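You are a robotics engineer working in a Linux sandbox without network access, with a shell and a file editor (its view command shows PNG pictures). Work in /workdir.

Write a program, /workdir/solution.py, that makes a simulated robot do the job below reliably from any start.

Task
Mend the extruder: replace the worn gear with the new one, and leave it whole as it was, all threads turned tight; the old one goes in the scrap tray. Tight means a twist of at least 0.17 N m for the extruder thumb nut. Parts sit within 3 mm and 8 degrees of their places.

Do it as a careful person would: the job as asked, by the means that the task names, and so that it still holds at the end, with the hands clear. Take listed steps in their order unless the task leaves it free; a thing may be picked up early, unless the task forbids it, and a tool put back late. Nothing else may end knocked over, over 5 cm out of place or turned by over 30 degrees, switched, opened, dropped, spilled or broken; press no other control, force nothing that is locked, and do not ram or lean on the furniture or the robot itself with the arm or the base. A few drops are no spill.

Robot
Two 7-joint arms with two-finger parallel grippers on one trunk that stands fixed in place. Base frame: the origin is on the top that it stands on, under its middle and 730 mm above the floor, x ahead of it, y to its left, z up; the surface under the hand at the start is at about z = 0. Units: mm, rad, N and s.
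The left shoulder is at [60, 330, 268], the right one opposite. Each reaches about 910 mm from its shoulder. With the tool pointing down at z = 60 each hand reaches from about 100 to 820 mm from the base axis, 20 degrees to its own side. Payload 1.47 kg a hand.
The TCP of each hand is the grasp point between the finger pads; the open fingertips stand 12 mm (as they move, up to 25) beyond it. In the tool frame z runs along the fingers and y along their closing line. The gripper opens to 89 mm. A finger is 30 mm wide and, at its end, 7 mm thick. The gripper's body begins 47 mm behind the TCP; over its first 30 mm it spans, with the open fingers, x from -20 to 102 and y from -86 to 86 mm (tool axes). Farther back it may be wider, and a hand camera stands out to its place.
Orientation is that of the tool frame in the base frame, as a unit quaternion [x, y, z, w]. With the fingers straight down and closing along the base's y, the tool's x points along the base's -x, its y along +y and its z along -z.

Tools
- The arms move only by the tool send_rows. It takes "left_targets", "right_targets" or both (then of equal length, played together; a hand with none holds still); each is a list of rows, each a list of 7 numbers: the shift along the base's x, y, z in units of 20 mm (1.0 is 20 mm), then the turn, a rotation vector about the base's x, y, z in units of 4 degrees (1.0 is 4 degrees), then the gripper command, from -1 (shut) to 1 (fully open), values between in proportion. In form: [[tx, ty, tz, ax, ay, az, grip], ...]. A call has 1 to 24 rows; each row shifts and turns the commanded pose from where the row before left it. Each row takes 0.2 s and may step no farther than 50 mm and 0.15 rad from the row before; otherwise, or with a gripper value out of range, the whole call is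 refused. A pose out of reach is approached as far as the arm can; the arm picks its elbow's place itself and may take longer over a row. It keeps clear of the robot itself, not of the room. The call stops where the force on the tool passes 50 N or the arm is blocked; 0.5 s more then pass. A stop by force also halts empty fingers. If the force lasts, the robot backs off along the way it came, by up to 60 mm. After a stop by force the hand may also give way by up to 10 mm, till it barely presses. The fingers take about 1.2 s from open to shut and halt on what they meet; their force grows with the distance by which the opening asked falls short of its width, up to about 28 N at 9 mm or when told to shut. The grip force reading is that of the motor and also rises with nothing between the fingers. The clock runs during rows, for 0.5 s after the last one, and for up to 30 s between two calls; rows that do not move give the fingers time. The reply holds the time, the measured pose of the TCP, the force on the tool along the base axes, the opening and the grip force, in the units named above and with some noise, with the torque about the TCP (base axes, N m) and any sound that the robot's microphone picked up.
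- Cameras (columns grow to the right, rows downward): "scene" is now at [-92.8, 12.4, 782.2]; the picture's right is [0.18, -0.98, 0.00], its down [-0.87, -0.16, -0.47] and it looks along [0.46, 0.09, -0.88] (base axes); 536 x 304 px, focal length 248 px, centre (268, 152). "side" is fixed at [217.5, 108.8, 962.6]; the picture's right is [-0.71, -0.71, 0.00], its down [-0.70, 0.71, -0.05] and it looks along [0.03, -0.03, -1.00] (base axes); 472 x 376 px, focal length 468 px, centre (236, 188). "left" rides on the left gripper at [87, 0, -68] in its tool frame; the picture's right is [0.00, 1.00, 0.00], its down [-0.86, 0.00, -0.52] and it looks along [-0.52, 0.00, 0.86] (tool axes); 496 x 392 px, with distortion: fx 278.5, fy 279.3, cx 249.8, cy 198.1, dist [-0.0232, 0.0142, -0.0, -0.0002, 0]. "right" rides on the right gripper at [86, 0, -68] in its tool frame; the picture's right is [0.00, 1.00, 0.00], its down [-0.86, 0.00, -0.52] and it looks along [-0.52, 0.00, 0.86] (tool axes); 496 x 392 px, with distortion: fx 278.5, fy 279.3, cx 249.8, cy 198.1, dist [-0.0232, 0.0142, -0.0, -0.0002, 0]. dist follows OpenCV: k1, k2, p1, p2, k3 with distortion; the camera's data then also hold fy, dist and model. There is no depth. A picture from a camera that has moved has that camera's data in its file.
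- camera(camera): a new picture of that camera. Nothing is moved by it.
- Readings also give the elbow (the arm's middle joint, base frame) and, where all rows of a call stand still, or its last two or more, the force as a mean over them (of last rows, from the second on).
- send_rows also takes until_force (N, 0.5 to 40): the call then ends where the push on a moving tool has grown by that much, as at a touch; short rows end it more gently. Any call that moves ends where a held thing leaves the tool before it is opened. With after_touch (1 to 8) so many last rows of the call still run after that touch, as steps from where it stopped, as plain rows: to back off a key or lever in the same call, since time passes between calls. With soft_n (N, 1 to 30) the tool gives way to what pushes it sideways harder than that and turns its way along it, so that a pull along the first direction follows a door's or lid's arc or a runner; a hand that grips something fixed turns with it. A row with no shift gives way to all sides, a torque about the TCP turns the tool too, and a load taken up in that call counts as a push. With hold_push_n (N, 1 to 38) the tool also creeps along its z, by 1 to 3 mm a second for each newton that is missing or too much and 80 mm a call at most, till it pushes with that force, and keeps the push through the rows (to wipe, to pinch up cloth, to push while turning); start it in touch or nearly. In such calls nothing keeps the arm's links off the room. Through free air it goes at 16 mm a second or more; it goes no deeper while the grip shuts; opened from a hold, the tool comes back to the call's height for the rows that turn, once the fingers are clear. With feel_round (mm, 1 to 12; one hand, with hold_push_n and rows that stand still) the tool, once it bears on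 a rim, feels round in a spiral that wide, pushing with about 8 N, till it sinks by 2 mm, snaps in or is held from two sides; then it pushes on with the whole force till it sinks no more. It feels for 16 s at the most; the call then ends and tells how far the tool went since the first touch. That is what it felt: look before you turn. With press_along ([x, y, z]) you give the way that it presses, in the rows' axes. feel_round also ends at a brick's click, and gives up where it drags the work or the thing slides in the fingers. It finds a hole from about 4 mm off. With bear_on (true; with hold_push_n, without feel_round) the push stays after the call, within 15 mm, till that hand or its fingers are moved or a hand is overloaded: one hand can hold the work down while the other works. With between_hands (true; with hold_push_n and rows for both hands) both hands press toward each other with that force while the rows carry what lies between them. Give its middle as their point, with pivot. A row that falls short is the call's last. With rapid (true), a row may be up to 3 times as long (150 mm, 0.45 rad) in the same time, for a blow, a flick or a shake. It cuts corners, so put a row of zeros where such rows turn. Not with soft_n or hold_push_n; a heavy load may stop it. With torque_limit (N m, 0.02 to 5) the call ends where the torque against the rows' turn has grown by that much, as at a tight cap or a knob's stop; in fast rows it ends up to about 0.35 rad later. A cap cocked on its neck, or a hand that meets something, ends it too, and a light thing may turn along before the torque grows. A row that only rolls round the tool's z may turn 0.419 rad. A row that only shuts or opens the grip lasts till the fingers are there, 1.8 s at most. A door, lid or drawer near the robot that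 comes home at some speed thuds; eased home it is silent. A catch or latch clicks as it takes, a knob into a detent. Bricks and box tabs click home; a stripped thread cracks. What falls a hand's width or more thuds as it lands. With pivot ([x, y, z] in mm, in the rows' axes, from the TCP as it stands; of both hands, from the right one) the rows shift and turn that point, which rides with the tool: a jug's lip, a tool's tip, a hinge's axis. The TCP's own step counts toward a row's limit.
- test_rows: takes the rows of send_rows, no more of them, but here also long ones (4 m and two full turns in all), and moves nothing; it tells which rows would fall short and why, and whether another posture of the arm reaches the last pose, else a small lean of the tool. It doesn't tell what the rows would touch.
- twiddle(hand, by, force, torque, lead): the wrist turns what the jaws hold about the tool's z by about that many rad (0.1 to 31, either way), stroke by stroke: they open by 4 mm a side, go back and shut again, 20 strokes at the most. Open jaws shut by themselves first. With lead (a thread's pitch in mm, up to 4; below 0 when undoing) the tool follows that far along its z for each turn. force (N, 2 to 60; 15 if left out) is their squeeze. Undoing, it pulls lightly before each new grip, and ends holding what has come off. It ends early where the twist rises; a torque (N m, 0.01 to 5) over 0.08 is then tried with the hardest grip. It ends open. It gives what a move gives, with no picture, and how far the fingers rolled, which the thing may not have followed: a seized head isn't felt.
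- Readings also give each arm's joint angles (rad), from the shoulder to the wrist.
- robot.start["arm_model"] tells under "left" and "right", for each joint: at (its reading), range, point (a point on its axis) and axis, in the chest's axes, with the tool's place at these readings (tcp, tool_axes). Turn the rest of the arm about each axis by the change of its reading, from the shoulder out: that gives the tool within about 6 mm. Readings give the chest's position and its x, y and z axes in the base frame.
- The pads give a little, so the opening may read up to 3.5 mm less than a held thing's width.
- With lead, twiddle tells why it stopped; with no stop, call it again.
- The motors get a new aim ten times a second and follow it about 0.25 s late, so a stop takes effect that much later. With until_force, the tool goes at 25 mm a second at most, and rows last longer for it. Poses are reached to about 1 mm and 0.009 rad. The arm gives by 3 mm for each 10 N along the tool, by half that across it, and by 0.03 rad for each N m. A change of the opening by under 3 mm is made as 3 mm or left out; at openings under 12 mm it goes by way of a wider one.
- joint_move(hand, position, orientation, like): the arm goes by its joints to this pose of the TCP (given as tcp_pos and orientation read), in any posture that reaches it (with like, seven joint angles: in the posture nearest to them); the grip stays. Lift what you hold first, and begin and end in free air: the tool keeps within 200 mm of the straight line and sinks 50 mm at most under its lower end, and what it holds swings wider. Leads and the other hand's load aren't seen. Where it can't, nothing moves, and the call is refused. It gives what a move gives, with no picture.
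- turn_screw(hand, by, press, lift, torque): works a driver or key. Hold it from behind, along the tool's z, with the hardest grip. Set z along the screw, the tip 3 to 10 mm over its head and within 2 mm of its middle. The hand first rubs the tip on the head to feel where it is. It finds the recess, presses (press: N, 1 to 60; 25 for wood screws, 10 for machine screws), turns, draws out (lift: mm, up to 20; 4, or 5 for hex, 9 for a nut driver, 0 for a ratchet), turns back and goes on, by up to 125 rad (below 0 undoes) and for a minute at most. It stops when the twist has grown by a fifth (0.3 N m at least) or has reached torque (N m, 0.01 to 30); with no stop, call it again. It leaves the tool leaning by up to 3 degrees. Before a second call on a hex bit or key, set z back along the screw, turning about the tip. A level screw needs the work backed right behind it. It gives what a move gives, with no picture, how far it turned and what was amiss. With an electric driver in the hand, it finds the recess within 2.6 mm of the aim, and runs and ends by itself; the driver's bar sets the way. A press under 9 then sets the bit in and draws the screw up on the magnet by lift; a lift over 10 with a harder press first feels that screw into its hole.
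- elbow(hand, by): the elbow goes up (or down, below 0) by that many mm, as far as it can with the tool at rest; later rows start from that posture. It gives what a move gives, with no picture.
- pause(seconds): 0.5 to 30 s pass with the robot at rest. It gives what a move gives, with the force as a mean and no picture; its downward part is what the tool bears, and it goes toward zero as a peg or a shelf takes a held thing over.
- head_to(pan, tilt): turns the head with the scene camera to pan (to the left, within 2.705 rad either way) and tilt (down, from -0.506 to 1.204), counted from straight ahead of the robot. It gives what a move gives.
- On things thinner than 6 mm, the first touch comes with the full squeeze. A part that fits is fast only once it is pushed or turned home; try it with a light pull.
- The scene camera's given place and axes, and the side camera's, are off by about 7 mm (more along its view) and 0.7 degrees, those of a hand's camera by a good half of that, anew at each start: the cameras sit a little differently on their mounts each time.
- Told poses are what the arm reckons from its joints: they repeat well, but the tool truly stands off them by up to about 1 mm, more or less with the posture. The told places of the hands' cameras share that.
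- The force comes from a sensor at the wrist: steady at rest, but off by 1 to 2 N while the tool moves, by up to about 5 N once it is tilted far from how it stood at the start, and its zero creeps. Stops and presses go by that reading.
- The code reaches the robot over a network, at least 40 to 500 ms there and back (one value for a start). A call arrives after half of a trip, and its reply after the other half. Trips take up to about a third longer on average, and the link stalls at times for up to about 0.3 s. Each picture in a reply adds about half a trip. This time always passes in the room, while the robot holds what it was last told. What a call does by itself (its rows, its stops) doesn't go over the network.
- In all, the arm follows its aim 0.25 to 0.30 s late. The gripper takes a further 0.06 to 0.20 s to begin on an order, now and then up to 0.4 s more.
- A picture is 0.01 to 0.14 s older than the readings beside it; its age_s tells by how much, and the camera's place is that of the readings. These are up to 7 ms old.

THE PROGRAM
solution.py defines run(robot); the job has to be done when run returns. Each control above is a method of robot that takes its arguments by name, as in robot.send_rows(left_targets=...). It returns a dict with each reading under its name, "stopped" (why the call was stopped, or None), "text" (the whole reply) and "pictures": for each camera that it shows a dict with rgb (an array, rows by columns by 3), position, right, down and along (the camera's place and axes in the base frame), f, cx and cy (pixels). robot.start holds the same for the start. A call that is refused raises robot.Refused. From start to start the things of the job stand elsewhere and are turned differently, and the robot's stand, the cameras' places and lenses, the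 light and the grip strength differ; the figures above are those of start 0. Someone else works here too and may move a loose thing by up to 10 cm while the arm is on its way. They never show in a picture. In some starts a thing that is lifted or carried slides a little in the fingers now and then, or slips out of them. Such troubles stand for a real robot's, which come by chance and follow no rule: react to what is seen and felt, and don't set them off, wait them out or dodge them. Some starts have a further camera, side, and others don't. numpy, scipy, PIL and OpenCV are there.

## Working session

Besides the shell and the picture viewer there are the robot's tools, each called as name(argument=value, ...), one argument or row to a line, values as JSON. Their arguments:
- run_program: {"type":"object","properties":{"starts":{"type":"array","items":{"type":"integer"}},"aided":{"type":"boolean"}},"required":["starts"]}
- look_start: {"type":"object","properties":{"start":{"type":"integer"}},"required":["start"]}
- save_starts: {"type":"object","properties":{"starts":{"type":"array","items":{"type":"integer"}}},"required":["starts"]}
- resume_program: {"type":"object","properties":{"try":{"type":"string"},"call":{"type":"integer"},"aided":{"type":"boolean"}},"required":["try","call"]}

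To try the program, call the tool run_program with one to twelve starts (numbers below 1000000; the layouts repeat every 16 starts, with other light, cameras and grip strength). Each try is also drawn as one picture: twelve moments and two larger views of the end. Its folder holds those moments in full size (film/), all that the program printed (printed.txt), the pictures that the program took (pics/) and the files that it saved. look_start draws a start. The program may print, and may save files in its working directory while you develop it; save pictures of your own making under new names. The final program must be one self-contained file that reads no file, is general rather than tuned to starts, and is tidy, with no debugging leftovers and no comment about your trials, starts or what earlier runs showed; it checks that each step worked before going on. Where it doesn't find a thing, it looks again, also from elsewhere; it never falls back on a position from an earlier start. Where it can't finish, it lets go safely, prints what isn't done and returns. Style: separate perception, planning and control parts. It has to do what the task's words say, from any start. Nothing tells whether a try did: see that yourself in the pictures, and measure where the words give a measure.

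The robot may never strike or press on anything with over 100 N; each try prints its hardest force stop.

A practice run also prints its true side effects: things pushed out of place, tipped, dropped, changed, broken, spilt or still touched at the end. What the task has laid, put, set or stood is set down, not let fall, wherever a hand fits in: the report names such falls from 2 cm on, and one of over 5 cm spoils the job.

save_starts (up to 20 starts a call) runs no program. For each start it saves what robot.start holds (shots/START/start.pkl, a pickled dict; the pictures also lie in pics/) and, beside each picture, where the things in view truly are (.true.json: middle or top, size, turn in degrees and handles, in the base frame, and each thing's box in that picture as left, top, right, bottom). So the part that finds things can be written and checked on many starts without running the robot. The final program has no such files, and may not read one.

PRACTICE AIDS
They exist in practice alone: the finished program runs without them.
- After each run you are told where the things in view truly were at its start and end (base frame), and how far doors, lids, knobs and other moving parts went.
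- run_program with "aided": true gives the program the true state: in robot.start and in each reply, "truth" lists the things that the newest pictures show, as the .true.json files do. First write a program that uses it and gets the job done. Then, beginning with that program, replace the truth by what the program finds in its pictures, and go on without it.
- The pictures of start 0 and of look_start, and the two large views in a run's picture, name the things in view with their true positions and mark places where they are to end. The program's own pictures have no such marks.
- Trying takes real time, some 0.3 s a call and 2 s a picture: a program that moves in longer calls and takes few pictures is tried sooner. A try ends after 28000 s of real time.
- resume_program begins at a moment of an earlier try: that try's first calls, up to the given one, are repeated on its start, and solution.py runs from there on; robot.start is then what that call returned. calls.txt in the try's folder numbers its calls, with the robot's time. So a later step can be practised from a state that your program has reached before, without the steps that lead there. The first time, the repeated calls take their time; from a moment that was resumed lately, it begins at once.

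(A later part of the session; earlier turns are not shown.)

```bash
cd /workdir; cat src/e_plan.py src/f_arm.py
```

```text
# ======================================================================================
# Planning: routes, and choices of poses for a hand as lists of (cost, pose)
# ======================================================================================

CARRY = 150.
ABOVE_ALL = 320.
MOST_LEAN = 68.
FARTHEST = 520.


@lru_cache
def hand_points(opening):
    """Points all over the hand, in the tool's axes; closest together on the fingertips."""
    points = []
    for piece in hand_pieces(opening):
        spacing = 3. if piece.top > 0. else 12.
        ring = piece.outline[::int(spacing / 3)]
        for z in np.linspace(piece.bottom, piece.top, int(min(piece.top - piece.bottom, 90.) / (spacing + 2.)) + 2):
            points.append(np.c_[ring, np.full(len(ring), z)])
        for share in (0.3, 0.65):
            points.append(np.c_[share * ring + (1 - share) * ring.mean(0), np.full(len(ring), piece.top)])
    return np.vstack(points)


def gaps(scene, tool, opening, solids):
    """How far the hand stays from the table and the solids, and how far also from what is only mapped.

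    Heights are known best and count fourfold. Clutter, whose height is unknown, counts as a steep heap.
    """
    ground, points = scene.ground, tool.outer(hand_points(round(opening)))
    z, to_clutter = points[:, 2], ground.at(ground.to_clutter, points)
    sure = 4. * z.min()
    for piece, pose in [*solids, *mounted(TRUNK)]:
        near = points[np.linalg.norm(points - pose.outer(piece.middle), axis=1) < piece.radius + 15.]
        sure = piece.distance(pose.inner(near)).min(initial=sure)
    boards = np.maximum(ground.at(ground.to_wood, points), 4. * (z - BOARD_TOP))
    heaps = np.maximum(to_clutter, (z - np.minimum(25. - 2. * to_clutter, 260.)) / 2)
    return sure, min(sure, boards.min(), heaps.min())


def with_risk(scene, options, opening, solids, wanted=12., least=-2.):
    """Adds to each cost what the lack of room costs, and leaves out the poses that would hit a solid."""
    rooms = [gaps(scene, pose, opening, solids) for _, pose in options]
    return [(cost + (12. * max(1. - likely / wanted, 0.)) ** 2, pose)
            for (cost, pose), (sure, likely) in zip(options, rooms) if sure > least]


def outwards(points):
    """How far points lie out from the robot, ahead of it or to its right."""
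    return np.hypot(points[..., 0], np.minimum(points[..., 1], 0.))


def overreach(tool, opening):
    """How far the hand stands out past the working space, where walls and furniture aren't mapped."""
    corners = np.vstack([piece.corners for piece in hand_pieces(round(opening))])
    return max(outwards(tool.outer(corners)).max() - FARTHEST, 0.)


def strain(tool, opening, shoulder, least_span):
    """What a pose costs for overreaching, for stretching the arm, for folding it till its elbow swings out,
    or for leaning towards the shoulder till the wrist's joint, which lies beside the tool's axis, hangs low."""
    wrist = tool.outer(WRIST)
    span, level_span = np.linalg.norm(wrist - shoulder), apart(wrist, shoulder)
    joint_height = wrist[2] + WRIST_OFFSET * tool.axes[:, 2] @ heading(bearing(shoulder - wrist))
    return ((overreach(tool, opening) / 4.) ** 2 + ((span - np.clip(span, least_span, 600.)) / 10.) ** 2
            + (max(0.75 * least_span - level_span, 0.) / 10.) ** 2 + (max(88. - joint_height, 0.) / 1.5) ** 2)


def overhead(pose, height=CARRY):
    return pose.at_height(max(pose.place[2], height))


def rolls(start, angle, step=94.):
    """Poses that turn a hand with its fingers down by that angle about the vertical."""
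    return [start.spun(-part) for part in np.linspace(0., angle, int(abs(angle) / step) + 2)[1:]]


def swing(shoulder, start, end):
    """How far the whole arm turns about its shoulder between two places."""
    return wrap(bearing(end - shoulder) - bearing(start - shoulder))


def routes(scene, start, goal, twist, opening, shoulder, other_hand, cramped):
    """Ways up, across and down, with the wrist's twist made at the goal, at the start or at a hub."""
    solids = [*scene.solids(), (HAND_BULK, other_hand)]
    least = min(5., *(gaps(scene, overhead(end), opening, solids)[1] for end in (start, goal)))
    farthest = max(overreach(end, opening) for end in (start, goal)) + 30.
    for height in (CARRY, ABOVE_ALL):
        first, last = overhead(start, height), overhead(goal, height)
        hub = np.array([340., 0.3 * shoulder[1], max(first.place[2], 200.)])
        for place in sorted((last.place, first.place, hub), key=cramped):
            turning = hand_pose(place, hand_yaw(start) + swing(shoulder, start.place, place))
            route = [first, turning, *rolls(turning, twist), last, goal]
            passed = [pose for a, b in zip(route, route[1:-1]) for pose in steps(a, b, 40., 30.)]
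            if all(gaps(scene, pose, opening, solids)[1] >= least and overreach(pose, opening) <= farthest
                   for pose in passed):
                yield route


def steps(start, end, stride, rate=None):
    """Even steps from pose to pose; the hand may roll about its own z faster than it turns otherwise."""
    shift = end.place - start.place
    spin = Rotation.from_matrix(start.axes.T @ end.axes).as_rotvec(degrees=True)
    rolling = np.linalg.norm(shift) < 0.2 and np.linalg.norm(spin[:2]) < 0.01
    count = int(max(np.linalg.norm(shift) / stride, np.linalg.norm(spin) / (rate or (23.6 if rolling else 8.3)))) + 1
    return [Pose(start.place + share * shift, start.nudged([0., 0., 0., *(share * spin)]).axes)
            for share in np.arange(1, count + 1) / count]


def viewing_poses(scene, point, height, opening, used=()):
    """Poses from which the hand's camera sees a point, best from another side than the poses used."""
    options, solids = [], scene.solids()
    for lift, cost in ((0., 0.), (55., 25.), (max(ABOVE_ALL - height, 110.), 70.)):
        back = max(0.4 * (height + lift - point[2]) - 60., 0.)
        for yaw in range(0, 360, 30):
            pose = hand_pose([*(point - back * heading(yaw))[:2], height + lift], yaw)
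            alike = sum(max(1. - abs(wrap(yaw - hand_yaw(other))) * len(used) ** 0.6 / 170., 0.) for other in used)
            eye = pose.outer((86., 0., -68.))
            hidden = any(piece.hides(at.inner([point]), at.inner(eye), 4.)[0] for piece, at in solids
                         if piece.distance(at.inner(point)) > 4.) and point[2] < 40.
            options.append((cost + 100. * alike + 40. * hidden, pose))
    return with_risk(scene, options, opening, solids)


def open_width(part):
    return part.shape.width + 12.


def grasp_poses(scene, part):
    """Grasps from above. A part that lies is best taken with its top towards the camera and off the pads'
    middle, since the hand can then lean over to stand it up."""
    pose, tips = scene.pose_of(part), part.tips
    if part.state == SEATED:
        yaws = [(0., pose.yaw + a) for a in range(0, 360, 30 if part.shape is NUT else 180)]
        offsets = [(0., 0.)]
    elif pose.tilt < 8. or part.shape is COVER:
        yaws = [(0.1 * abs(wrap(a, 180.)) * (part.shape is SPINNER), pose.yaw + a)
                for a in range(0, 360, 180 if part.shape is COVER else 15)]
        offsets = [(0., 0.), (25., 4.), (25., -4.), (50., 8.), (50., -8.)]
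    else:
        tips = max(-5., lowest(part, pose) + 3. - pose.place[2])
        away = bearing(-pose.axes[:, 2])
        yaws = [(0., away), (90., away + 180.), (130., away + 90.), (130., away - 90.)]
        yaws = [(0., a) for a in range(0, 360, 30)] if pose.tilt > 172. else yaws
        offsets = [(0., 9.), (10., 11.), (10., 7.), (90., 0.), (100., -8.)]
    middle = pose.place + (tips + tip_reach(part.shape.width)) * UP
    return [(first + second, hand_pose(middle - offset * heading(yaw), yaw))
            for first, yaw in yaws for second, offset in offsets]


def held_squarely(part):
    """Whether a held part can go on its seat as it is; a nut has to lie on the axis that the hand rolls about."""
    return (FLIP @ part.pose).tilt < 8. and (part.shape is not NUT or np.hypot(*part.pose.place[:2]) < 2.)


def seating_poses(scene, part):
    """Poses that bring a held part to its seat, best turned as it was."""
    seat, period = scene.extruder @ part.seat, part.shape.period
    if part.shape in (COVER, SPINNER):
        natural = seat.yaw - (hand_pose((0., 0., 0.), 0.) @ part.pose).yaw
        yaws = [(60. * (spin != 0.), natural + spin) for spin in np.arange(0., 360., period)]
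    else:
        yaws = [(0., seat.yaw + a) for a in range(0, 360, 30 if part.shape is NUT else 180)]
    return [(cost, hand_pose(seat.place - hand_pose((0., 0., 0.), yaw).outer(part.pose.place), yaw))
            for cost, yaw in yaws]


def free_spots(scene, part, shoulders):
    """Bare places near the extruder with room all around, and where the hand may turn as it likes."""
    cells, radius, least = GRID[::5, ::5].reshape(-1, 3), part.shape.width / 2, part.shape.length / 2 + 10.
    cells = cells[scene.ground.at(scene.ground.to_covered, cells) > least]
    bare = scene.ground.at(scene.ground.to_covered, cells) - radius
    costs = 0.08 * np.linalg.norm(cells - scene.extruder.place, axis=1) + 1.5 * (30. - bare).clip(0.)
    for piece, pose in scene.solids(without=[part]):
        gap = piece.distance(pose.inner(cells + pose.outer(piece.middle)[2] * UP))
        costs += 2. * ((60. if piece is FOOT else 35.) + radius - gap).clip(0.) + 1000. * (gap < least)
    own, other = (np.linalg.norm((cells - shoulder)[:, :2], axis=1) for shoulder in shoulders)
    costs += 0.5 * np.clip([own - 560., 330. - own], 0., None).sum(0)
    costs += np.clip([220. - np.linalg.norm(cells, axis=1), outwards(cells) - 450., 290. - other], 0., None).sum(0)
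    costs += 0.3 * (70. - scene.ground.at(scene.ground.to_clutter, cells)).clip(0.)
    spots = []
    while len(spots) < 6 and costs.min(initial=1000.) < 1000.:
        spots.append((costs.min(), cells[costs.argmin()]))
        costs = costs + 1000. * (np.linalg.norm(cells - spots[-1][1], axis=1) < 35.)
    return spots


def set_down_poses(scene, part, spots, right_it):
    """Poses that rest a held part on one of the spots, with the hand leaning if that stands the part up."""
    top = part.pose.axes[:, 2]
    needed = np.degrees(np.arctan2(top[0], -top[2]))
    lean = min(needed % 360., MOST_LEAN) if needed > 0. or needed < -160. else needed * (needed > -20.)
    leans = [(0., lean), (150., 0.)] if right_it and abs(top[1]) < 0.5 and abs(needed) > 3. else [(0., 0.)]
    options = []
    for first, lean in leans:
        for yaw in range(0, 360, 30):
            tool = hand_pose((0., 0., 0.), yaw, lean)
            held = tool @ part.pose
            options += [(first + second, tool.shifted(spot - [*held.place[:2], lowest(part, held)]))
                        for second, spot in spots]
    return with_risk(scene, options, open_width(part), scene.solids())


def scrapping_poses(scene, part):
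    """Poses that rest a held part in the tray; where that overhangs its board, on the side that doesn't."""
    spots = [(0.4 * np.hypot(x, y), scene.tray.outer((x, y, TRAY_FLOOR)))
             for x, y in ((0., 0.), (18., 0.), (-18., 0.), (0., 10.), (0., -10.))]
    borne = [(cost + max(scene.ground.at(scene.ground.to_covered, spot), -70.), spot) for cost, spot in spots]
    return set_down_poses(scene, part, borne, False)


def holding_poses(scene, shoulder, working_hand):
    """Poses in which shut fingers bear on the extruder's base, as far in from its edge as there is room."""
    spots = [(-min(65. - abs(x), 50. - abs(y)), scene.extruder.outer((x, y, BASE.top)))
             for x in (-54., -46., -38., 0., 38., 46., 54.) for y in (-39., 0., 39.) if abs(x) + abs(y) > 0.]
    solids = [(piece, pose) for piece, pose in scene.solids() if piece is not FOOT] + working_hand
    homeward, options = bearing(shoulder - scene.extruder.place), []
    for yaw in [yaw for yaw in scene.extruder.yaw + np.arange(0., 360., 30.) if abs(wrap(yaw - homeward)) < 120.]:
        for lean, twist in ((50., 90.), (50., -90.), (35., 90.), (35., -90.), (28., 180.), (16., 180.)):
            tool = hand_pose((0., 0., 0.), yaw, lean).spun(twist)
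            tips = tool.outer(np.vstack([piece.corners for piece in finger_pieces(0.)]))
            contact = tips[tips[:, 2] < tips[:, 2].min() + 0.5].mean(0)
            wrist = scene.extruder.place - 300. * tool.axes[:, 2]
            awkward = 0.15 * abs(wrap(yaw - homeward)) + 0.2 * max(220. - wrist[0], 0.)
            poses = [(cost + awkward, tool.shifted(spot - contact)) for cost, spot in spots]
            roomy = [option for option in with_risk(scene, poses, 0., solids, 6., 4.)
                     if gaps(scene, option[1].raised(8.), 0., solids)[0] > 3.]
            options += sorted(roomy, key=lambda option: option[0])[:1]
    return options


def backed_off(pose):
    """Where a leaning hand comes in from."""
    return pose.shifted(140. * heading(bearing(-pose.axes[:, 2])) + 60. * UP)
# ======================================================================================
# Control: one arm
# ======================================================================================

class Setback(Exception):
    """A step went wrong in a way that another try may mend."""


class NoWay(Setback):
    """None of the poses in question can be reached."""


class Arm:
    """Moves one hand along poses. aim is the pose last commanded, and tool the one measured."""

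    def __init__(self, robot, side, least_span):
        self.robot, self.side, self.least_span = robot, side, least_span
        self.partner, self.sounds = None, ''
        self.read(robot.start)
        self.aim, self.asked = self.tool, self.opening
        model = robot.start['arm_model'][side]
        self.shoulder = np.add(robot.start['chest position'], model['point'][0])
        self.sense = -np.sign(self.tool.axes[:, 2] @ model['axis'][-1])
        self.shunned, self.chosen, self.bumps = [], None, []

    def read(self, reply):
        place, quaternion, self.force, self.torque, self.joints, self.elbow = (
            np.array(reply[f'{self.side}_{name}'])
            for name in ('tcp_pos', 'orientation', 'wrist_force', 'ft_torque', 'joint angles', 'elbow'))
        self.tool, self.opening = Pose(place, Rotation.from_quat(quaternion).as_matrix()), reply[f'{self.side}_width']
        self.stopped, self.text = reply['stopped'] or '', reply['text']
        self.sounds += ' '.join(re.findall(r'heard: .*', self.text))

    @property
    def wound(self):
        """How far the wrist stands from its middle, anticlockwise as seen from above."""
        return self.sense * np.degrees(self.joints[-1])

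    def rows(self, poses):
        """The rows that lead through the poses, in whole tenths of a millimetre, and where they end."""
        rows, last = [], self.aim
        for pose in poses:
            shift = np.round(pose.place - last.place, 1)
            spin = Rotation.from_matrix(pose.axes @ last.axes.T).as_rotvec(degrees=True)
            rows.append([float(v) for v in (*(shift / 20.), *(spin / 4.), np.clip(self.asked / 44.5 - 1., -1., 1.))])
            last = Pose(last.place + shift, pose.axes)
        return {f'{self.side}_targets': rows}, last

    def reach(self, poses):
        """How many of the poses the arm would get to, one after the other."""
        short = re.search(r'fall short: rows? (\d+)', self.robot.test_rows(**self.rows(poses)[0])['text'])
        return int(short.group(1)) - 1 if short else len(poses)

    def send(self, poses, **options):
        """Plays the poses as rows; false if the arm stopped or fell short."""
        for first in range(0, len(poses), 24):
            rows, end = self.rows(poses[first:first + 24])
            self.read(self.robot.send_rows(**rows, **options))
            if "lies on the row's line" in self.text:
                way = unit(end.place - self.aim.place)
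                self.aim = Pose(self.aim.place + way * (way @ (self.tool.place - self.aim.place)), end.axes)
                return False
            if self.stopped or 'out of reach' in self.text or 'hold_push_n' in options:
                self.aim = self.tool
                return False
            self.aim = end
        return True

    def way(self, poses, stride):
        legs = zip((self.aim, *poses), poses)
        return [pose for a, b in legs if a.differs(b) > 0.05 for pose in steps(a, b, stride)]

    def move(self, *poses, stride=45., **options):
        return self.send(self.way(poses, stride), **options)

    def halted(self):
        return Setback(f'the {self.side} hand was stopped on its way ({self.stopped or "out of reach"})')

    def go(self, *poses, stride=45., **options):
        """A move that nothing ought to stop."""
        if not self.move(*poses, stride=stride, **options):
            raise self.halted()

    def cramped(self, place):
        return apart(place, self.shoulder) < 0.75 * self.least_span

    def follow(self, route, stride):
        """Goes along a route, in short stages where the elbow tends to swing out."""
        way = self.way(route, stride)
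        awkward = any(pose.tilt < 125. or self.cramped(pose.place) for pose in way)
        stage = 3 if awkward else 24
        for first in range(0, len(way), stage):
            if not self.send(way[first:first + stage]):
                self.retreat(way)
            if awkward:
                self.raise_elbow()

    def retreat(self, way):
        """Gives up a way; if the arm has met something, it notes the place and goes back as it came."""
        setback = self.halted()
        if re.search('blocked|force', self.stopped):
            self.bumps.append(self.tool)
            got = np.argmin([pose.differs(self.tool) for pose in way])
            self.move(*map(overhead, way[:got][::-1]), stride=20.)
        raise setback

    def raise_elbow(self):
        """With the hand in free air, brings the elbow back up if it has swung out."""
        sideways = heading(bearing(self.tool.outer(WRIST) - self.shoulder) + 90.)
        if self.tool.place[2] > CARRY - 5. and abs((self.elbow - self.shoulder) @ sideways) > 110.:
            self.read(self.robot.elbow(hand=self.side, by=300.))
            self.aim = self.tool

    def straighten(self):
        """With the hand upright in free air, puts the arm right if it has swung out or wound round."""
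        if self.tool.tilt < 170. or self.tool.place[2] < CARRY - 5.:
            return
        here, ahead = self.aim, bearing(self.tool.place - self.shoulder)
        self.raise_elbow()
        if abs(self.joints[2]) > 1.5 and self.move(overhead(here, ABOVE_ALL + 30.), stride=20.):
            with suppress(self.robot.Refused):
                self.read(self.robot.joint_move(
                    hand=self.side, position=self.tool.place.tolist(),
                    orientation=Rotation.from_matrix(self.tool.axes).as_quat().tolist(),
                    like=[float(np.radians(ahead)), 0., 0., 2., 0., 1.2, float(self.joints[-1])]))
                self.aim = self.tool
        self.move(here, stride=20.)

    def true_to(self, goal):
        """The aim that makes up for how far sideways the tool now hangs off its aim."""
        return goal.shifted(((self.aim.place - self.tool.place) * [1., 1., 0.]).clip(-1.5, 1.5))

    def grip(self, opening):
        self.asked = opening
        self.send([self.aim])

    def roll(self, angle, rate=23.6, rise=0., **options):
        """Rolls anticlockwise as seen from above; returns how far the hand turned, and whether it got through."""
        wound, yaw = self.wound, hand_yaw(self.tool)
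        shares = np.linspace(0., 1., int(abs(angle) / rate) + 2)[1:]
        through = self.send([self.aim.spun(-share * angle).raised(share * rise) for share in shares], **options)
        roughly = self.wound - wound
        return roughly + wrap(hand_yaw(self.tool) - yaw - roughly), through

    def roll_limits(self):
        """How far the wrist can be wound either way with the hand at this place."""
        limits = []
        for way in (-1., 1.):
            room = max(155. - way * self.wound, 0.)
            poses = rolls(self.aim, way * room, 15.)
            reached = self.reach(poses)
            limits.append(self.wound + way * room * (1. if reached == len(poses) else max(reached - 1, 0) / len(poses)))
        return limits

    def wound_at(self, goal):
        """How the wrist would be wound at the goal."""
        turned = hand_yaw(goal) - hand_yaw(self.aim)
        return wrap(self.wound + turned - swing(self.shoulder, self.aim.place, goal.place))

    def travel(self, scene, options, stop=overhead):
        """Takes the cheapest pose that the arm can reach, goes as far as stop(pose), and returns the pose."""
        def cost(option):
            wound = self.wound_at(option[1])
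            return (option[0] + 0.03 * abs(wound - self.wound) + max(abs(wound) - 125., 0.) + self.dislike(option[1])
                    + strain(option[1], self.opening, self.shoulder, self.least_span))

        for _, goal in sorted(options, key=cost)[:40]:
            twist = self.wound_at(stop(goal)) - self.wound
            for route in routes(scene, self.aim, stop(goal), twist, self.opening, self.shoulder, self.partner.tool,
                                self.cramped):
                reached = self.reach([*route, goal])
                if reached > len(route):
                    self.chosen = goal
                    self.follow(route, 15. if overreach(goal, self.opening) > 25. else 45.)
                    self.straighten()
                    if self.tool.differs(self.aim) > 2.5:
                        self.aim = self.tool
                        self.go(route[-1])
                    return goal
                if reached >= len(route) - 1:
                    break
        raise NoWay(f'the {self.side} hand finds no clear way to its goal')

    def shun(self):
        """Makes the goal last chosen less likely to be chosen again."""
        self.shunned += [] if self.chosen is None else [self.chosen]

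    def dislike(self, goal):
        """What a goal costs for being like one that was shunned, or near a place where the arm met something."""
        turns = [abs(wrap(hand_yaw(goal) - hand_yaw(pose))) for pose in self.shunned]
        repeats = [goal.differs(pose) < 20. for pose in self.shunned]
        nearness = [max(120. - apart(goal.outer(WRIST), bump.outer(WRIST)), 0.) for bump in self.bumps]
        return 6. * sum(angle < 25. for angle in turns) + 40. * sum(repeats) + 3. * sum(nearness)

    def bear_down(self, force):
        """From a touch, sinks in small steps until the hand pushes that hard; the push then stays."""
        zero = self.force[2]
        for _ in range(16):
            self.go(self.aim.raised(-0.7))
            if self.force[2] - zero > force:
                return
        raise Setback(f'the {self.side} hand finds nothing firm to bear on')

    def pull(self, most, zero):
        """Draws upwards in small steps; true once that goes freely, false if it takes more than most."""
        start, load = self.tool, 0.
        for _ in range(30):
            self.go(self.aim.raised(np.clip(0.25 * (most - load), 0.6, 2.5)))
            load, risen = zero - self.force[2], self.tool.place[2] - start.place[2]
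            if risen > 2.5 and load < min(most, 4.):
                return True
            if load > most or risen > 5.:
                break
        self.go(self.aim.at_height(start.place[2]), stride=1.5)
        return False
```

```bash
cd /workdir; cat src/g_scout.py src/h_fitter.py src/i_job.py
```

```text
# ======================================================================================
# Control: looking for things with the working hand's camera
# ======================================================================================

WORK_AREA = (GRID[..., 0] > 70.) & within((60., -330.), 710.) & (outwards(GRID) < FARTHEST + 40.)


class Scout:
    """Takes the camera to where it sees a thing, and enters what it finds in the scene."""

    def __init__(self, robot, scene, hand):
        self.robot, self.scene, self.hand = robot, scene, hand
        self.to_tool = told_pose(robot.start['pictures'][hand.side]).inner(hand.tool.place)

    def look(self):
        """The camera's place is reckoned from the TCP, so that all its errors turn with the hand."""
        hand = self.hand
        picture = self.robot.camera(camera=hand.side)['pictures'][hand.side]
        place = hand.tool.place - told_pose(picture).axes @ self.to_tool
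        return View({**picture, 'position': place}, hand.tool, hand.opening, self.scene.correction)

    def views_of(self, point, height, count):
        """Yields views of a point from different sides, as far as the arm gets there."""
        used = []
        for _ in range(count):
            options = viewing_poses(self.scene, point, height, self.hand.opening, used)
            try:
                used.append(self.hand.travel(self.scene, options))
            except NoWay:
                return
            yield self.look()

    def outlooks(self, near, first):
        """Yields wide views: those at hand, of a likely place, from the head, and at last of all the table."""
        yield from first
        if near is not None:
            yield from self.views_of(near * [1., 1., 0.], 260., 2)
        yield View(self.robot.camera(camera='scene')['pictures']['scene'])
        for point in ((320., -100.), (340., 220.), (180., 40.)):
            yield from self.views_of(np.array([*point, 0.]), ABOVE_ALL, 2)
        yield View(self.robot.camera(camera='scene')['pictures']['scene'])

    def search(self, name, spot, examine, near=None, first=()):
        """Examines the places that spot finds in one wide view after another, in a growing circle."""
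        tried, distance = [], partial(apart, (0., 0.) if near is None else near)
        for count, view in enumerate(self.outlooks(near, first)):
            radius = np.inf if near is None else 200. + 50. * max(count - len(first) - 1, 0)
            for place in sorted((patch.place for patch in spot(view)), key=distance):
                if distance(place) < radius and all(apart(place, other) > 25. for other in tried):
                    tried.append(place)
                    if examine(place):
                        return
        raise Setback(f'the {name} is nowhere to be seen')

    def find_extruder(self, near=None, first=()):
        def examine(place):
            return any(self.scene.find_extruder(view, place) for view in self.views_of(place, ABOVE_ALL, 2))

        self.search('extruder', lambda view: scan(view, 'blue', BASE.top, 130., 100., WORK_AREA), examine, near, first)

    def spot_tray(self, near, height=250.):
        return any(self.scene.find_tray(view, near) for view in self.views_of(near, height, 2))

    def find_tray(self, near=None, first=()):
        def spot(view):
            solids = self.scene.solids(view.tool, [TRAY])
            return scan(view, 'red', 24., TRAY.length, TRAY.width, WORK_AREA, solids)

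        self.search('scrap tray', spot, self.spot_tray, near, first)

    def find_part(self, part, first=()):
        """Finds a lost part, starting where it was last; the new gear is first sought near the tray."""
        scene = self.scene
        near = (scene.tray if part.pose is None else part.pose).place
        self.hand.move(overhead(self.hand.aim), stride=20.)
        self.hand.grip(89.)
        if part.pose is not None and apart(near, scene.extruder.place) < 80. and self.seen_seated(part):
            return
        allowed = WORK_AREA & (scene.ground.to_clutter > -20.)
        self.search(part.name, lambda view: scene.sightings(part, view, allowed), partial(self.examine, part),
                    near, first)

    def examine(self, part, place):
        """Looks at a place from several sides until two views agree on how the part lies there."""
        showing = []
        for count, view in enumerate(self.views_of(place, CARRY, 4)):
            if self.scene.sightings(part, view, within(place, 60.)):
                if any(self.scene.identify(part, [other, view], place) for other in showing):
                    return True
                showing.append(view)
            if count and len(showing) in (0, 3):
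                break
        return False

    def seen_seated(self, part):
        """Looks from here and from two sides whether a part is on its seat, and notes how high it stands."""
        for view in chain([self.look()], self.views_of(self.scene.extruder.outer(part.seat.place), CARRY, 2)):
            rise = self.scene.rise_of(part, view) if self.scene.track_extruder(view) else None
            if rise is not None:
                part.state, part.rise = SEATED, rise
                return True
        return False

    def watch_extruder(self):
        """Makes sure from here that the extruder is still where it was, and returns the view."""
        view = self.look()
        if not self.scene.track_extruder(view):
            self.find_extruder(self.scene.extruder.place)
            raise Setback('the extruder was not where it had been')
        return view

    def visit_tray(self):
        """Goes over the tray, wherever it is by now."""
        if not self.spot_tray(self.scene.tray.place, 170.):
            self.find_tray(self.scene.tray.place)

    def watch_tray(self):
        if not self.scene.track_tray(self.look(), self.scene.tray):
            raise Setback('the scrap tray was not where it had been')

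    def seen_in_tray(self, part):
        scene = self.scene
        self.visit_tray()
        views = chain([self.look()], self.views_of(scene.tray.place, 220., 2))
        return any(scene.track_tray(view, scene.tray) and scene.lies_in_tray(part, view) for view in views)

    def watch(self, part):
        if part.state == SEATED:
            self.watch_extruder()
        elif not self.scene.track_loose(part, self.look()):
            part.state = LOST
            raise Setback(f'the {part.name} was not where it had been')

    def survey(self):
        """Finds the extruder, calibrates the camera on it, maps the table, and finds the tray and the new gear."""
        scene = self.scene
        overview = View(self.robot.start['pictures']['scene'])
        self.find_extruder(first=[overview])
        wide = list(self.views_of(scene.extruder.place, ABOVE_ALL, 3))
        for view in wide:
            scene.ground.add(view, scene.solids())
        close = list(self.views_of(scene.extruder.place + 70. * UP, 165., 4))
        if len(close) < 3 or not scene.calibrate(close):
            raise Setback('the close views of the extruder do not agree')
        for view in wide:
            view.camera = view.told @ scene.correction
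        self.find_tray(first=[*wide, overview])
        wide.insert(0, self.look())
        scene.ground = Ground()
        for view in wide:
            scene.ground.add(view, scene.solids())
        self.find_part(scene.new, [*wide, overview])
# ======================================================================================
# Control: handling the parts
# ======================================================================================

TOUCH = 4.
LIGHT_PULL = 4.5
TIGHT, TIGHT_ENOUGH = 0.24, 0.185


class Fitter:
    """The right hand handles the parts; the left one waits aside, or holds the extruder down."""

    def __init__(self, robot):
        self.scene = Scene()
        self.hand, self.helper = Arm(robot, 'right', least_span=350.), Arm(robot, 'left', least_span=200.)
        self.hand.partner, self.helper.partner = self.helper, self.hand
        self.scout = Scout(robot, self.scene, self.hand)
        self.unloaded = self.span = 0.

    # ---- taking and leaving

    def approach(self, part, plan, watch, hover):
        """Comes to hover over the best pose of a plan, planning afresh after each look; returns that pose."""
        hand, scene = self.hand, self.scene
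        room = 12. if part.state == LOOSE else 4.
        goal = hand.travel(scene, with_risk(scene, plan(scene, part), hand.opening, scene.solids(without=[part]), room))
        for height, stride in ((hover + 5., 20.), (hover, 2.5)):
            watch(part)
            planned, goal = goal, min((pose for _, pose in plan(scene, part)), key=goal.differs)
            if goal.differs(planned) > 20.:
                raise Setback(f'the {part.name} needs another grasp than was planned')
            hand.go(hand.true_to(goal.raised(height)), stride=stride)
        return goal

    def lower(self, goal, beyond=0., force=TOUCH, stride=2.5):
        """Lowers the hand until it touches or is that far beyond the goal; returns how far over the goal it is."""
        self.hand.move(self.hand.true_to(goal.raised(-beyond)), stride=stride, until_force=force)
        if 'blocked' in self.hand.stopped:
            raise self.hand.halted()
        return self.hand.tool.place[2] - goal.place[2]

    def grips(self, part):
        """Whether the part is between the fingers; if it isn't, it counts as lost."""
        there = self.hand.opening > self.span - 5. and 'left the tool' not in self.hand.stopped
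        if not there:
            part.state, part.pose = LOST, self.scene.pose_of(part, self.hand.tool)
        return there

    def check_grip(self, part):
        if not self.grips(part):
            raise Setback(f'the {part.name} is not between the fingers')

    def shut_on(self, part):
        self.unloaded = self.hand.force[2]
        self.hand.grip(0.)
        self.check_grip(part)
        if self.hand.opening > self.span + 5.:
            raise Setback(f'the fingers met something wider than the {part.name}')

    def grasp(self, part):
        """Shuts the fingers on a part where it sits or lies, and returns its pose in the tool's frame."""
        self.hand.grip(open_width(part))
        hover = part.shape.height / 2 - part.tips + (14. if part.state == LOOSE else 8.)
        goal = self.approach(part, grasp_poses, self.scout.watch, hover)
        self.lower(goal.raised(4.))
        if self.lower(goal) > 3.:
            raise Setback(f'the fingers met something beside the {part.name}')
        in_hand = self.hand.tool.inverse() @ self.scene.pose_of(part)
        self.span = part.shape.height if abs(in_hand.axes[1, 2]) > 0.8 else part.shape.width
        self.shut_on(part)
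        return Pose(in_hand.place * [1., 0., 1.], in_hand.axes)

    def lift(self, part, in_hand):
        part.state, part.pose, part.outline = HELD, in_hand, None
        self.scene.fit_held(part, self.scout.look())
        self.hand.go(overhead(self.hand.aim), stride=12.)
        self.check_grip(part)

    def take(self, part):
        """Gets a part into the hand, from wherever it is."""
        if part.state == LOST:
            self.scout.find_part(part)
        if part.state != HELD:
            in_hand = self.grasp(part)
            if part.state == SEATED:
                (self.unscrew if part.shape is NUT else self.draw_off)(part)
            self.lift(part, in_hand)

    def set_down(self, part, goal):
        """Lowers the held part towards the goal until it rests, and lets go."""
        hand = self.hand
        height = self.lower(goal, 12., 3.)
        self.check_grip(part)
        if not -11. < height < 14.:
            raise Setback(f'the {part.name} did not come to rest where it should')
        pose = hand.tool @ part.pose
        if pose.tilt < 35.:
            pose = upright(pose.place, pose.yaw).at_height(lowest(part, goal @ part.pose) + part.shape.height / 2)
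        hand.grip(open_width(part))
        part.state, part.pose = LOOSE, pose
        hand.go(hand.aim.raised(35.), stride=10.)

    def park(self, part):
        """Sets the held part down on a free spot, upright if possible, and looks how it lies."""
        hand, scene = self.hand, self.scene
        spots = free_spots(scene, part, (hand.shoulder, self.helper.shoulder))
        goal = hand.travel(scene, set_down_poses(scene, part, spots, True))
        hand.go(goal.raised(22.), stride=30.)
        self.set_down(part, goal)
        if not scene.track_loose(part, self.scout.look()):
            part.state = LOST
            self.scout.find_part(part)

    def withdraw(self):
        """Raises the hand, having let go of anything but a part that it is known to carry."""
        hand = self.hand
        if not any(part.state == HELD and self.grips(part) for part in self.scene.parts) and hand.asked == 0.:
            hand.grip(hand.opening + 12.)
        hand.move(overhead(hand.aim), stride=12.)
        hand.straighten()

    # ---- the left hand

    def rest_helper(self):
        helper = self.helper
        if helper.tool.place[2] < CARRY:
            helper.move(helper.aim.raised(8.), backed_off(helper.aim), stride=10.)
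        rest = hand_pose([*(helper.shoulder[:2] + [240., 270.]), ABOVE_ALL + 10.], -90.)
        helper.travel(self.scene, [(0., rest), (10., rest.spun(-45.))])

    def hold_down(self):
        """The left hand comes in from the side and bears on the extruder's base."""
        helper, scene = self.helper, self.scene
        helper.grip(0.)
        working_hand = mounted(hand_pieces(round(self.hand.opening)), self.hand.tool)
        goal = helper.travel(scene, holding_poses(scene, helper.shoulder, working_hand), backed_off)
        helper.go(goal.raised(8.), stride=5., until_force=8.)
        helper.move(helper.true_to(goal.raised(-8.)), stride=2., until_force=TOUCH)
        if abs(helper.tool.place[2] - goal.place[2]) > 5.:
            raise Setback("the left hand did not meet the extruder's base")
        helper.bear_down(20.)

    # ---- undoing and fastening

    def draw_off(self, part):
        """Pulls a part loose; unless it comes easily, the left hand holds the extruder down."""
        if not self.hand.pull(LIGHT_PULL, self.unloaded):
            try:
                self.hold_down()
                if not self.hand.pull(40., self.unloaded):
                    raise Setback(f'the {part.name} does not come off')
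            finally:
                self.rest_helper()
        self.check_grip(part)

    def roll_limits(self):
        limits = self.hand.roll_limits()
        if limits[1] - limits[0] < 60.:
            raise Setback('the hand has no room to turn the nut')
        return limits

    def turn_nut(self, nut, angle, limits, rate=23.6, **guard):
        """Turns a nut along its thread, gripping it anew at the wrist's limit; false if the guard stops it."""
        hand, way = self.hand, np.sign(angle)
        fresh, end = limits if way > 0 else limits[::-1]
        while way * angle > 0.1:
            if way * (end - hand.wound) < min(way * angle, 15.):
                hand.grip(nut.shape.width + 9.)
                hand.roll(fresh - hand.wound)
                self.shut_on(nut)
            stroke = way * min(way * angle, way * (end - hand.wound))
            climb = np.diff(np.clip([nut.rise, nut.rise + stroke / 360. * PITCH], 0., THREAD))[0]
            turned, through = hand.roll(stroke, rate, climb, **guard)
            self.check_grip(nut)
            angle, nut.rise = angle - stroke, nut.rise + turned / 360. * PITCH
            if not through and 'torque' not in hand.stopped:
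                raise Setback(f'the hand could not turn the {nut.name}')
            if not through:
                return False
        return True

    def unscrew(self, nut):
        limits = self.roll_limits()
        self.turn_nut(nut, 30., limits, rate=5.)
        self.turn_nut(nut, max(THREAD - nut.rise, 0.) / PITCH * 360. + 120., limits)
        for _ in range(8):
            nut.rise = THREAD
            if self.hand.pull(LIGHT_PULL, self.unloaded):
                return
            self.turn_nut(nut, 240., limits)
        raise Setback(f'the {nut.name} does not come off its stud')

    def tighten(self, nut, limits):
        """Turns on degree by degree while the twist grows, and returns the greatest twist."""
        most = 0.
        for count in range(36):
            self.turn_nut(nut, -1., limits)
            most = max(most, self.hand.torque[2])
            if most >= TIGHT or (count >= 7 and most < 0.07):
                break
        return most

    def screw_on(self, nut):
        """Runs the nut down its thread, slowly where it is due to seat, and tightens it."""
        limits = self.roll_limits()
        self.hand.go(self.hand.aim.raised(-1.2))
        for _ in range(10):
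            left = nut.rise / PITCH * 360.
            angle, rate = (left - 50., 23.6) if left > 80. else (120., 3.) if left > -40. else (240., 8.)
            runs_freely = self.turn_nut(nut, -angle, limits, rate, torque_limit=0.12)
            twist = 0. if runs_freely else self.tighten(nut, limits)
            if twist >= TIGHT_ENOUGH:
                print(f'The {nut.name} is tight at {twist:.2f} N m.')
                return
        raise Setback(f'the {nut.name} does not get tight')

    def snapped(self):
        return 'snap' in self.hand.sounds or not self.hand.pull(3.5, self.unloaded)

    def press(self, touch, force):
        """Pushes down from a touch with up to that force, and eases off again."""
        self.lower(touch, 0.7 * force, force, 1.5)
        self.hand.go(self.hand.aim.at_height(self.hand.tool.place[2]), stride=5.)

    def snap_on(self, spinner):
        """Pushes the spinner home in the grip, or else harder with the fingertips on top of it."""
        hand, resting = self.hand, self.hand.aim
        self.press(resting, 30.)
        if self.snapped():
            return
        self.lower(resting, 3.)
        self.withdraw()
        hand.grip(0.)
        top = resting.raised(spinner.shape.height / 2 - spinner.tips)
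        hand.go(top.raised(6.), stride=12.)
        self.press(top, 40.)
        self.withdraw()
        self.grasp(spinner)
        if not self.snapped():
            self.lower(hand.aim, 8.)
            raise Setback('the spinner does not snap on')

    # ---- fitting

    def watch_hold(self, part):
        """Looks at the extruder and at the part in the hand, which is taken anew if it has slid."""
        view = self.scout.watch_extruder()
        self.check_grip(part)
        if not self.scene.track_held(part, view):
            self.park(part)
            raise Setback(f'the {part.name} slid in the fingers')

    def offer(self, part):
        """Brings the held part down over its shaft or stud until it rests, feeling for the bore if it catches."""
        hand = self.hand
        entry = SHAFT_TOP + part.shape.height / 2 - part.seat.place[2]
        goal = self.approach(part, seating_poses, self.watch_hold, entry + 4.).raised(part.rest)
        height = self.lower(goal, 6.)
        self.check_grip(part)
        if height > 3.:
            hand.send([hand.aim] * 3, hold_push_n=8., feel_round=4.)
            height = self.lower(hand.aim.at_height(goal.place[2]), 6.)
            self.check_grip(part)
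        if not -5. < height <= 3.:
            raise Setback(f'the {part.name} does not go down on its seat')
        part.state, part.rise = SEATED, part.rest

    def take_squarely(self, part):
        """Takes a loose part, setting it down and taking it anew until it sits right in the fingers."""
        for _ in range(5):
            self.take(part)
            if part.outline is not None and held_squarely(part):
                return
            self.hand.shun()
            self.park(part)
        raise Setback(f'the {part.name} cannot be got upright into the hand')

    # ---- the steps of the job; each goes on from wherever an earlier try of it has left things

    def prepare(self):
        for arm in (self.helper, self.hand):
            arm.move(overhead(arm.aim, ABOVE_ALL))
        self.rest_helper()
        self.scout.survey()

    def stand_up(self, part):
        """Stands a loose part up if it lies, while the table still has the most room for that."""
        for _ in range(4):
            if part.state == LOOSE and part.pose.tilt < 8.:
                return
            self.remove(part)
        raise Setback(f'the {part.name} does not stand up')

    def remove(self, part):
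        self.take(part)
        self.park(part)

    def scrapped(self, part):
        """Looks whether a part that is out of the hand lies in the tray; if it doesn't, it counts as lost."""
        if part.state in (SEATED, HELD):
            return False
        part.state = LOST
        return self.scout.seen_in_tray(part)

    def scrap(self, part):
        if self.scrapped(part):
            return
        self.take(part)
        self.scout.visit_tray()
        self.set_down(part, self.approach(part, scrapping_poses, lambda _: self.scout.watch_tray(), 28.))
        if not self.scrapped(part):
            raise Setback(f'the {part.name} is not in the tray')

    def install(self, part):
        self.hand.sounds = ''
        if part.state == LOST:
            self.scout.find_part(part)
        if part.state == SEATED:
            self.grasp(part)
        else:
            self.take_squarely(part)
            self.offer(part)
        if part.shape is NUT:
            self.screw_on(part)
        elif part.shape is SPINNER:
            self.snap_on(part)
        else:
            self.lower(self.hand.aim, 5., 6., 1.5)
        part.rise = 0.
        self.withdraw()
        if not self.scout.seen_seated(part):
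            part.state, part.pose = LOST, self.scene.pose_of(part)
            raise Setback(f'the {part.name} is not to be seen on its seat')
        if part.rise > 3.:
            self.take(part)
            raise Setback(f'the {part.name} stood too high')
        part.rise = 0.

    def stand_clear(self):
        """Sets down what the hand still holds, and raises the hand."""
        self.withdraw()
        for part in self.scene.parts:
            if part.state == HELD:
                self.park(part)
        self.hand.move(overhead(self.hand.aim, 260.))
# ======================================================================================
# The job
# ======================================================================================

TRIES = 10


def persist(fitter, step):
    """Tries a step until it works, choosing differently after each setback; false if it never does."""
    for arm in (fitter.hand, fitter.helper):
        arm.shunned, arm.chosen = [], None
    for attempt in range(TRIES):
        try:
            if attempt:
                fitter.withdraw()
            step()
            return True
        except (Setback, ValueError, fitter.hand.robot.Refused) as setback:
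            print(f'Setback: {setback}.')
            fitter.hand.shun()
            fitter.helper.shun()
    return False


def run(robot):
    fitter = Fitter(robot)
    scene = fitter.scene
    to_do = [('find the extruder, the tray and the new gear', fitter.prepare),
             ('have the new gear standing ready', partial(fitter.stand_up, scene.new)),
             *[(f'take off the {part.name}', partial(fitter.remove, part))
               for part in (scene.spinner, *scene.nuts, scene.cover)],
             ('put the worn gear in the scrap tray', partial(fitter.scrap, scene.worn)),
             *[(f'fit the {part.name}', partial(fitter.install, part))
               for part in (scene.new, scene.cover, *scene.nuts, scene.spinner)],
             ('see that the worn gear is still in the tray', partial(fitter.scrap, scene.worn))]
    while to_do and persist(fitter, to_do[0][1]):
        print(f'Done: {to_do.pop(0)[0]}.')
    persist(fitter, fitter.stand_clear)
    print('Not done: ' + '; '.join(name for name, _ in to_do) + '.' if to_do else 'The extruder is mended.')
```

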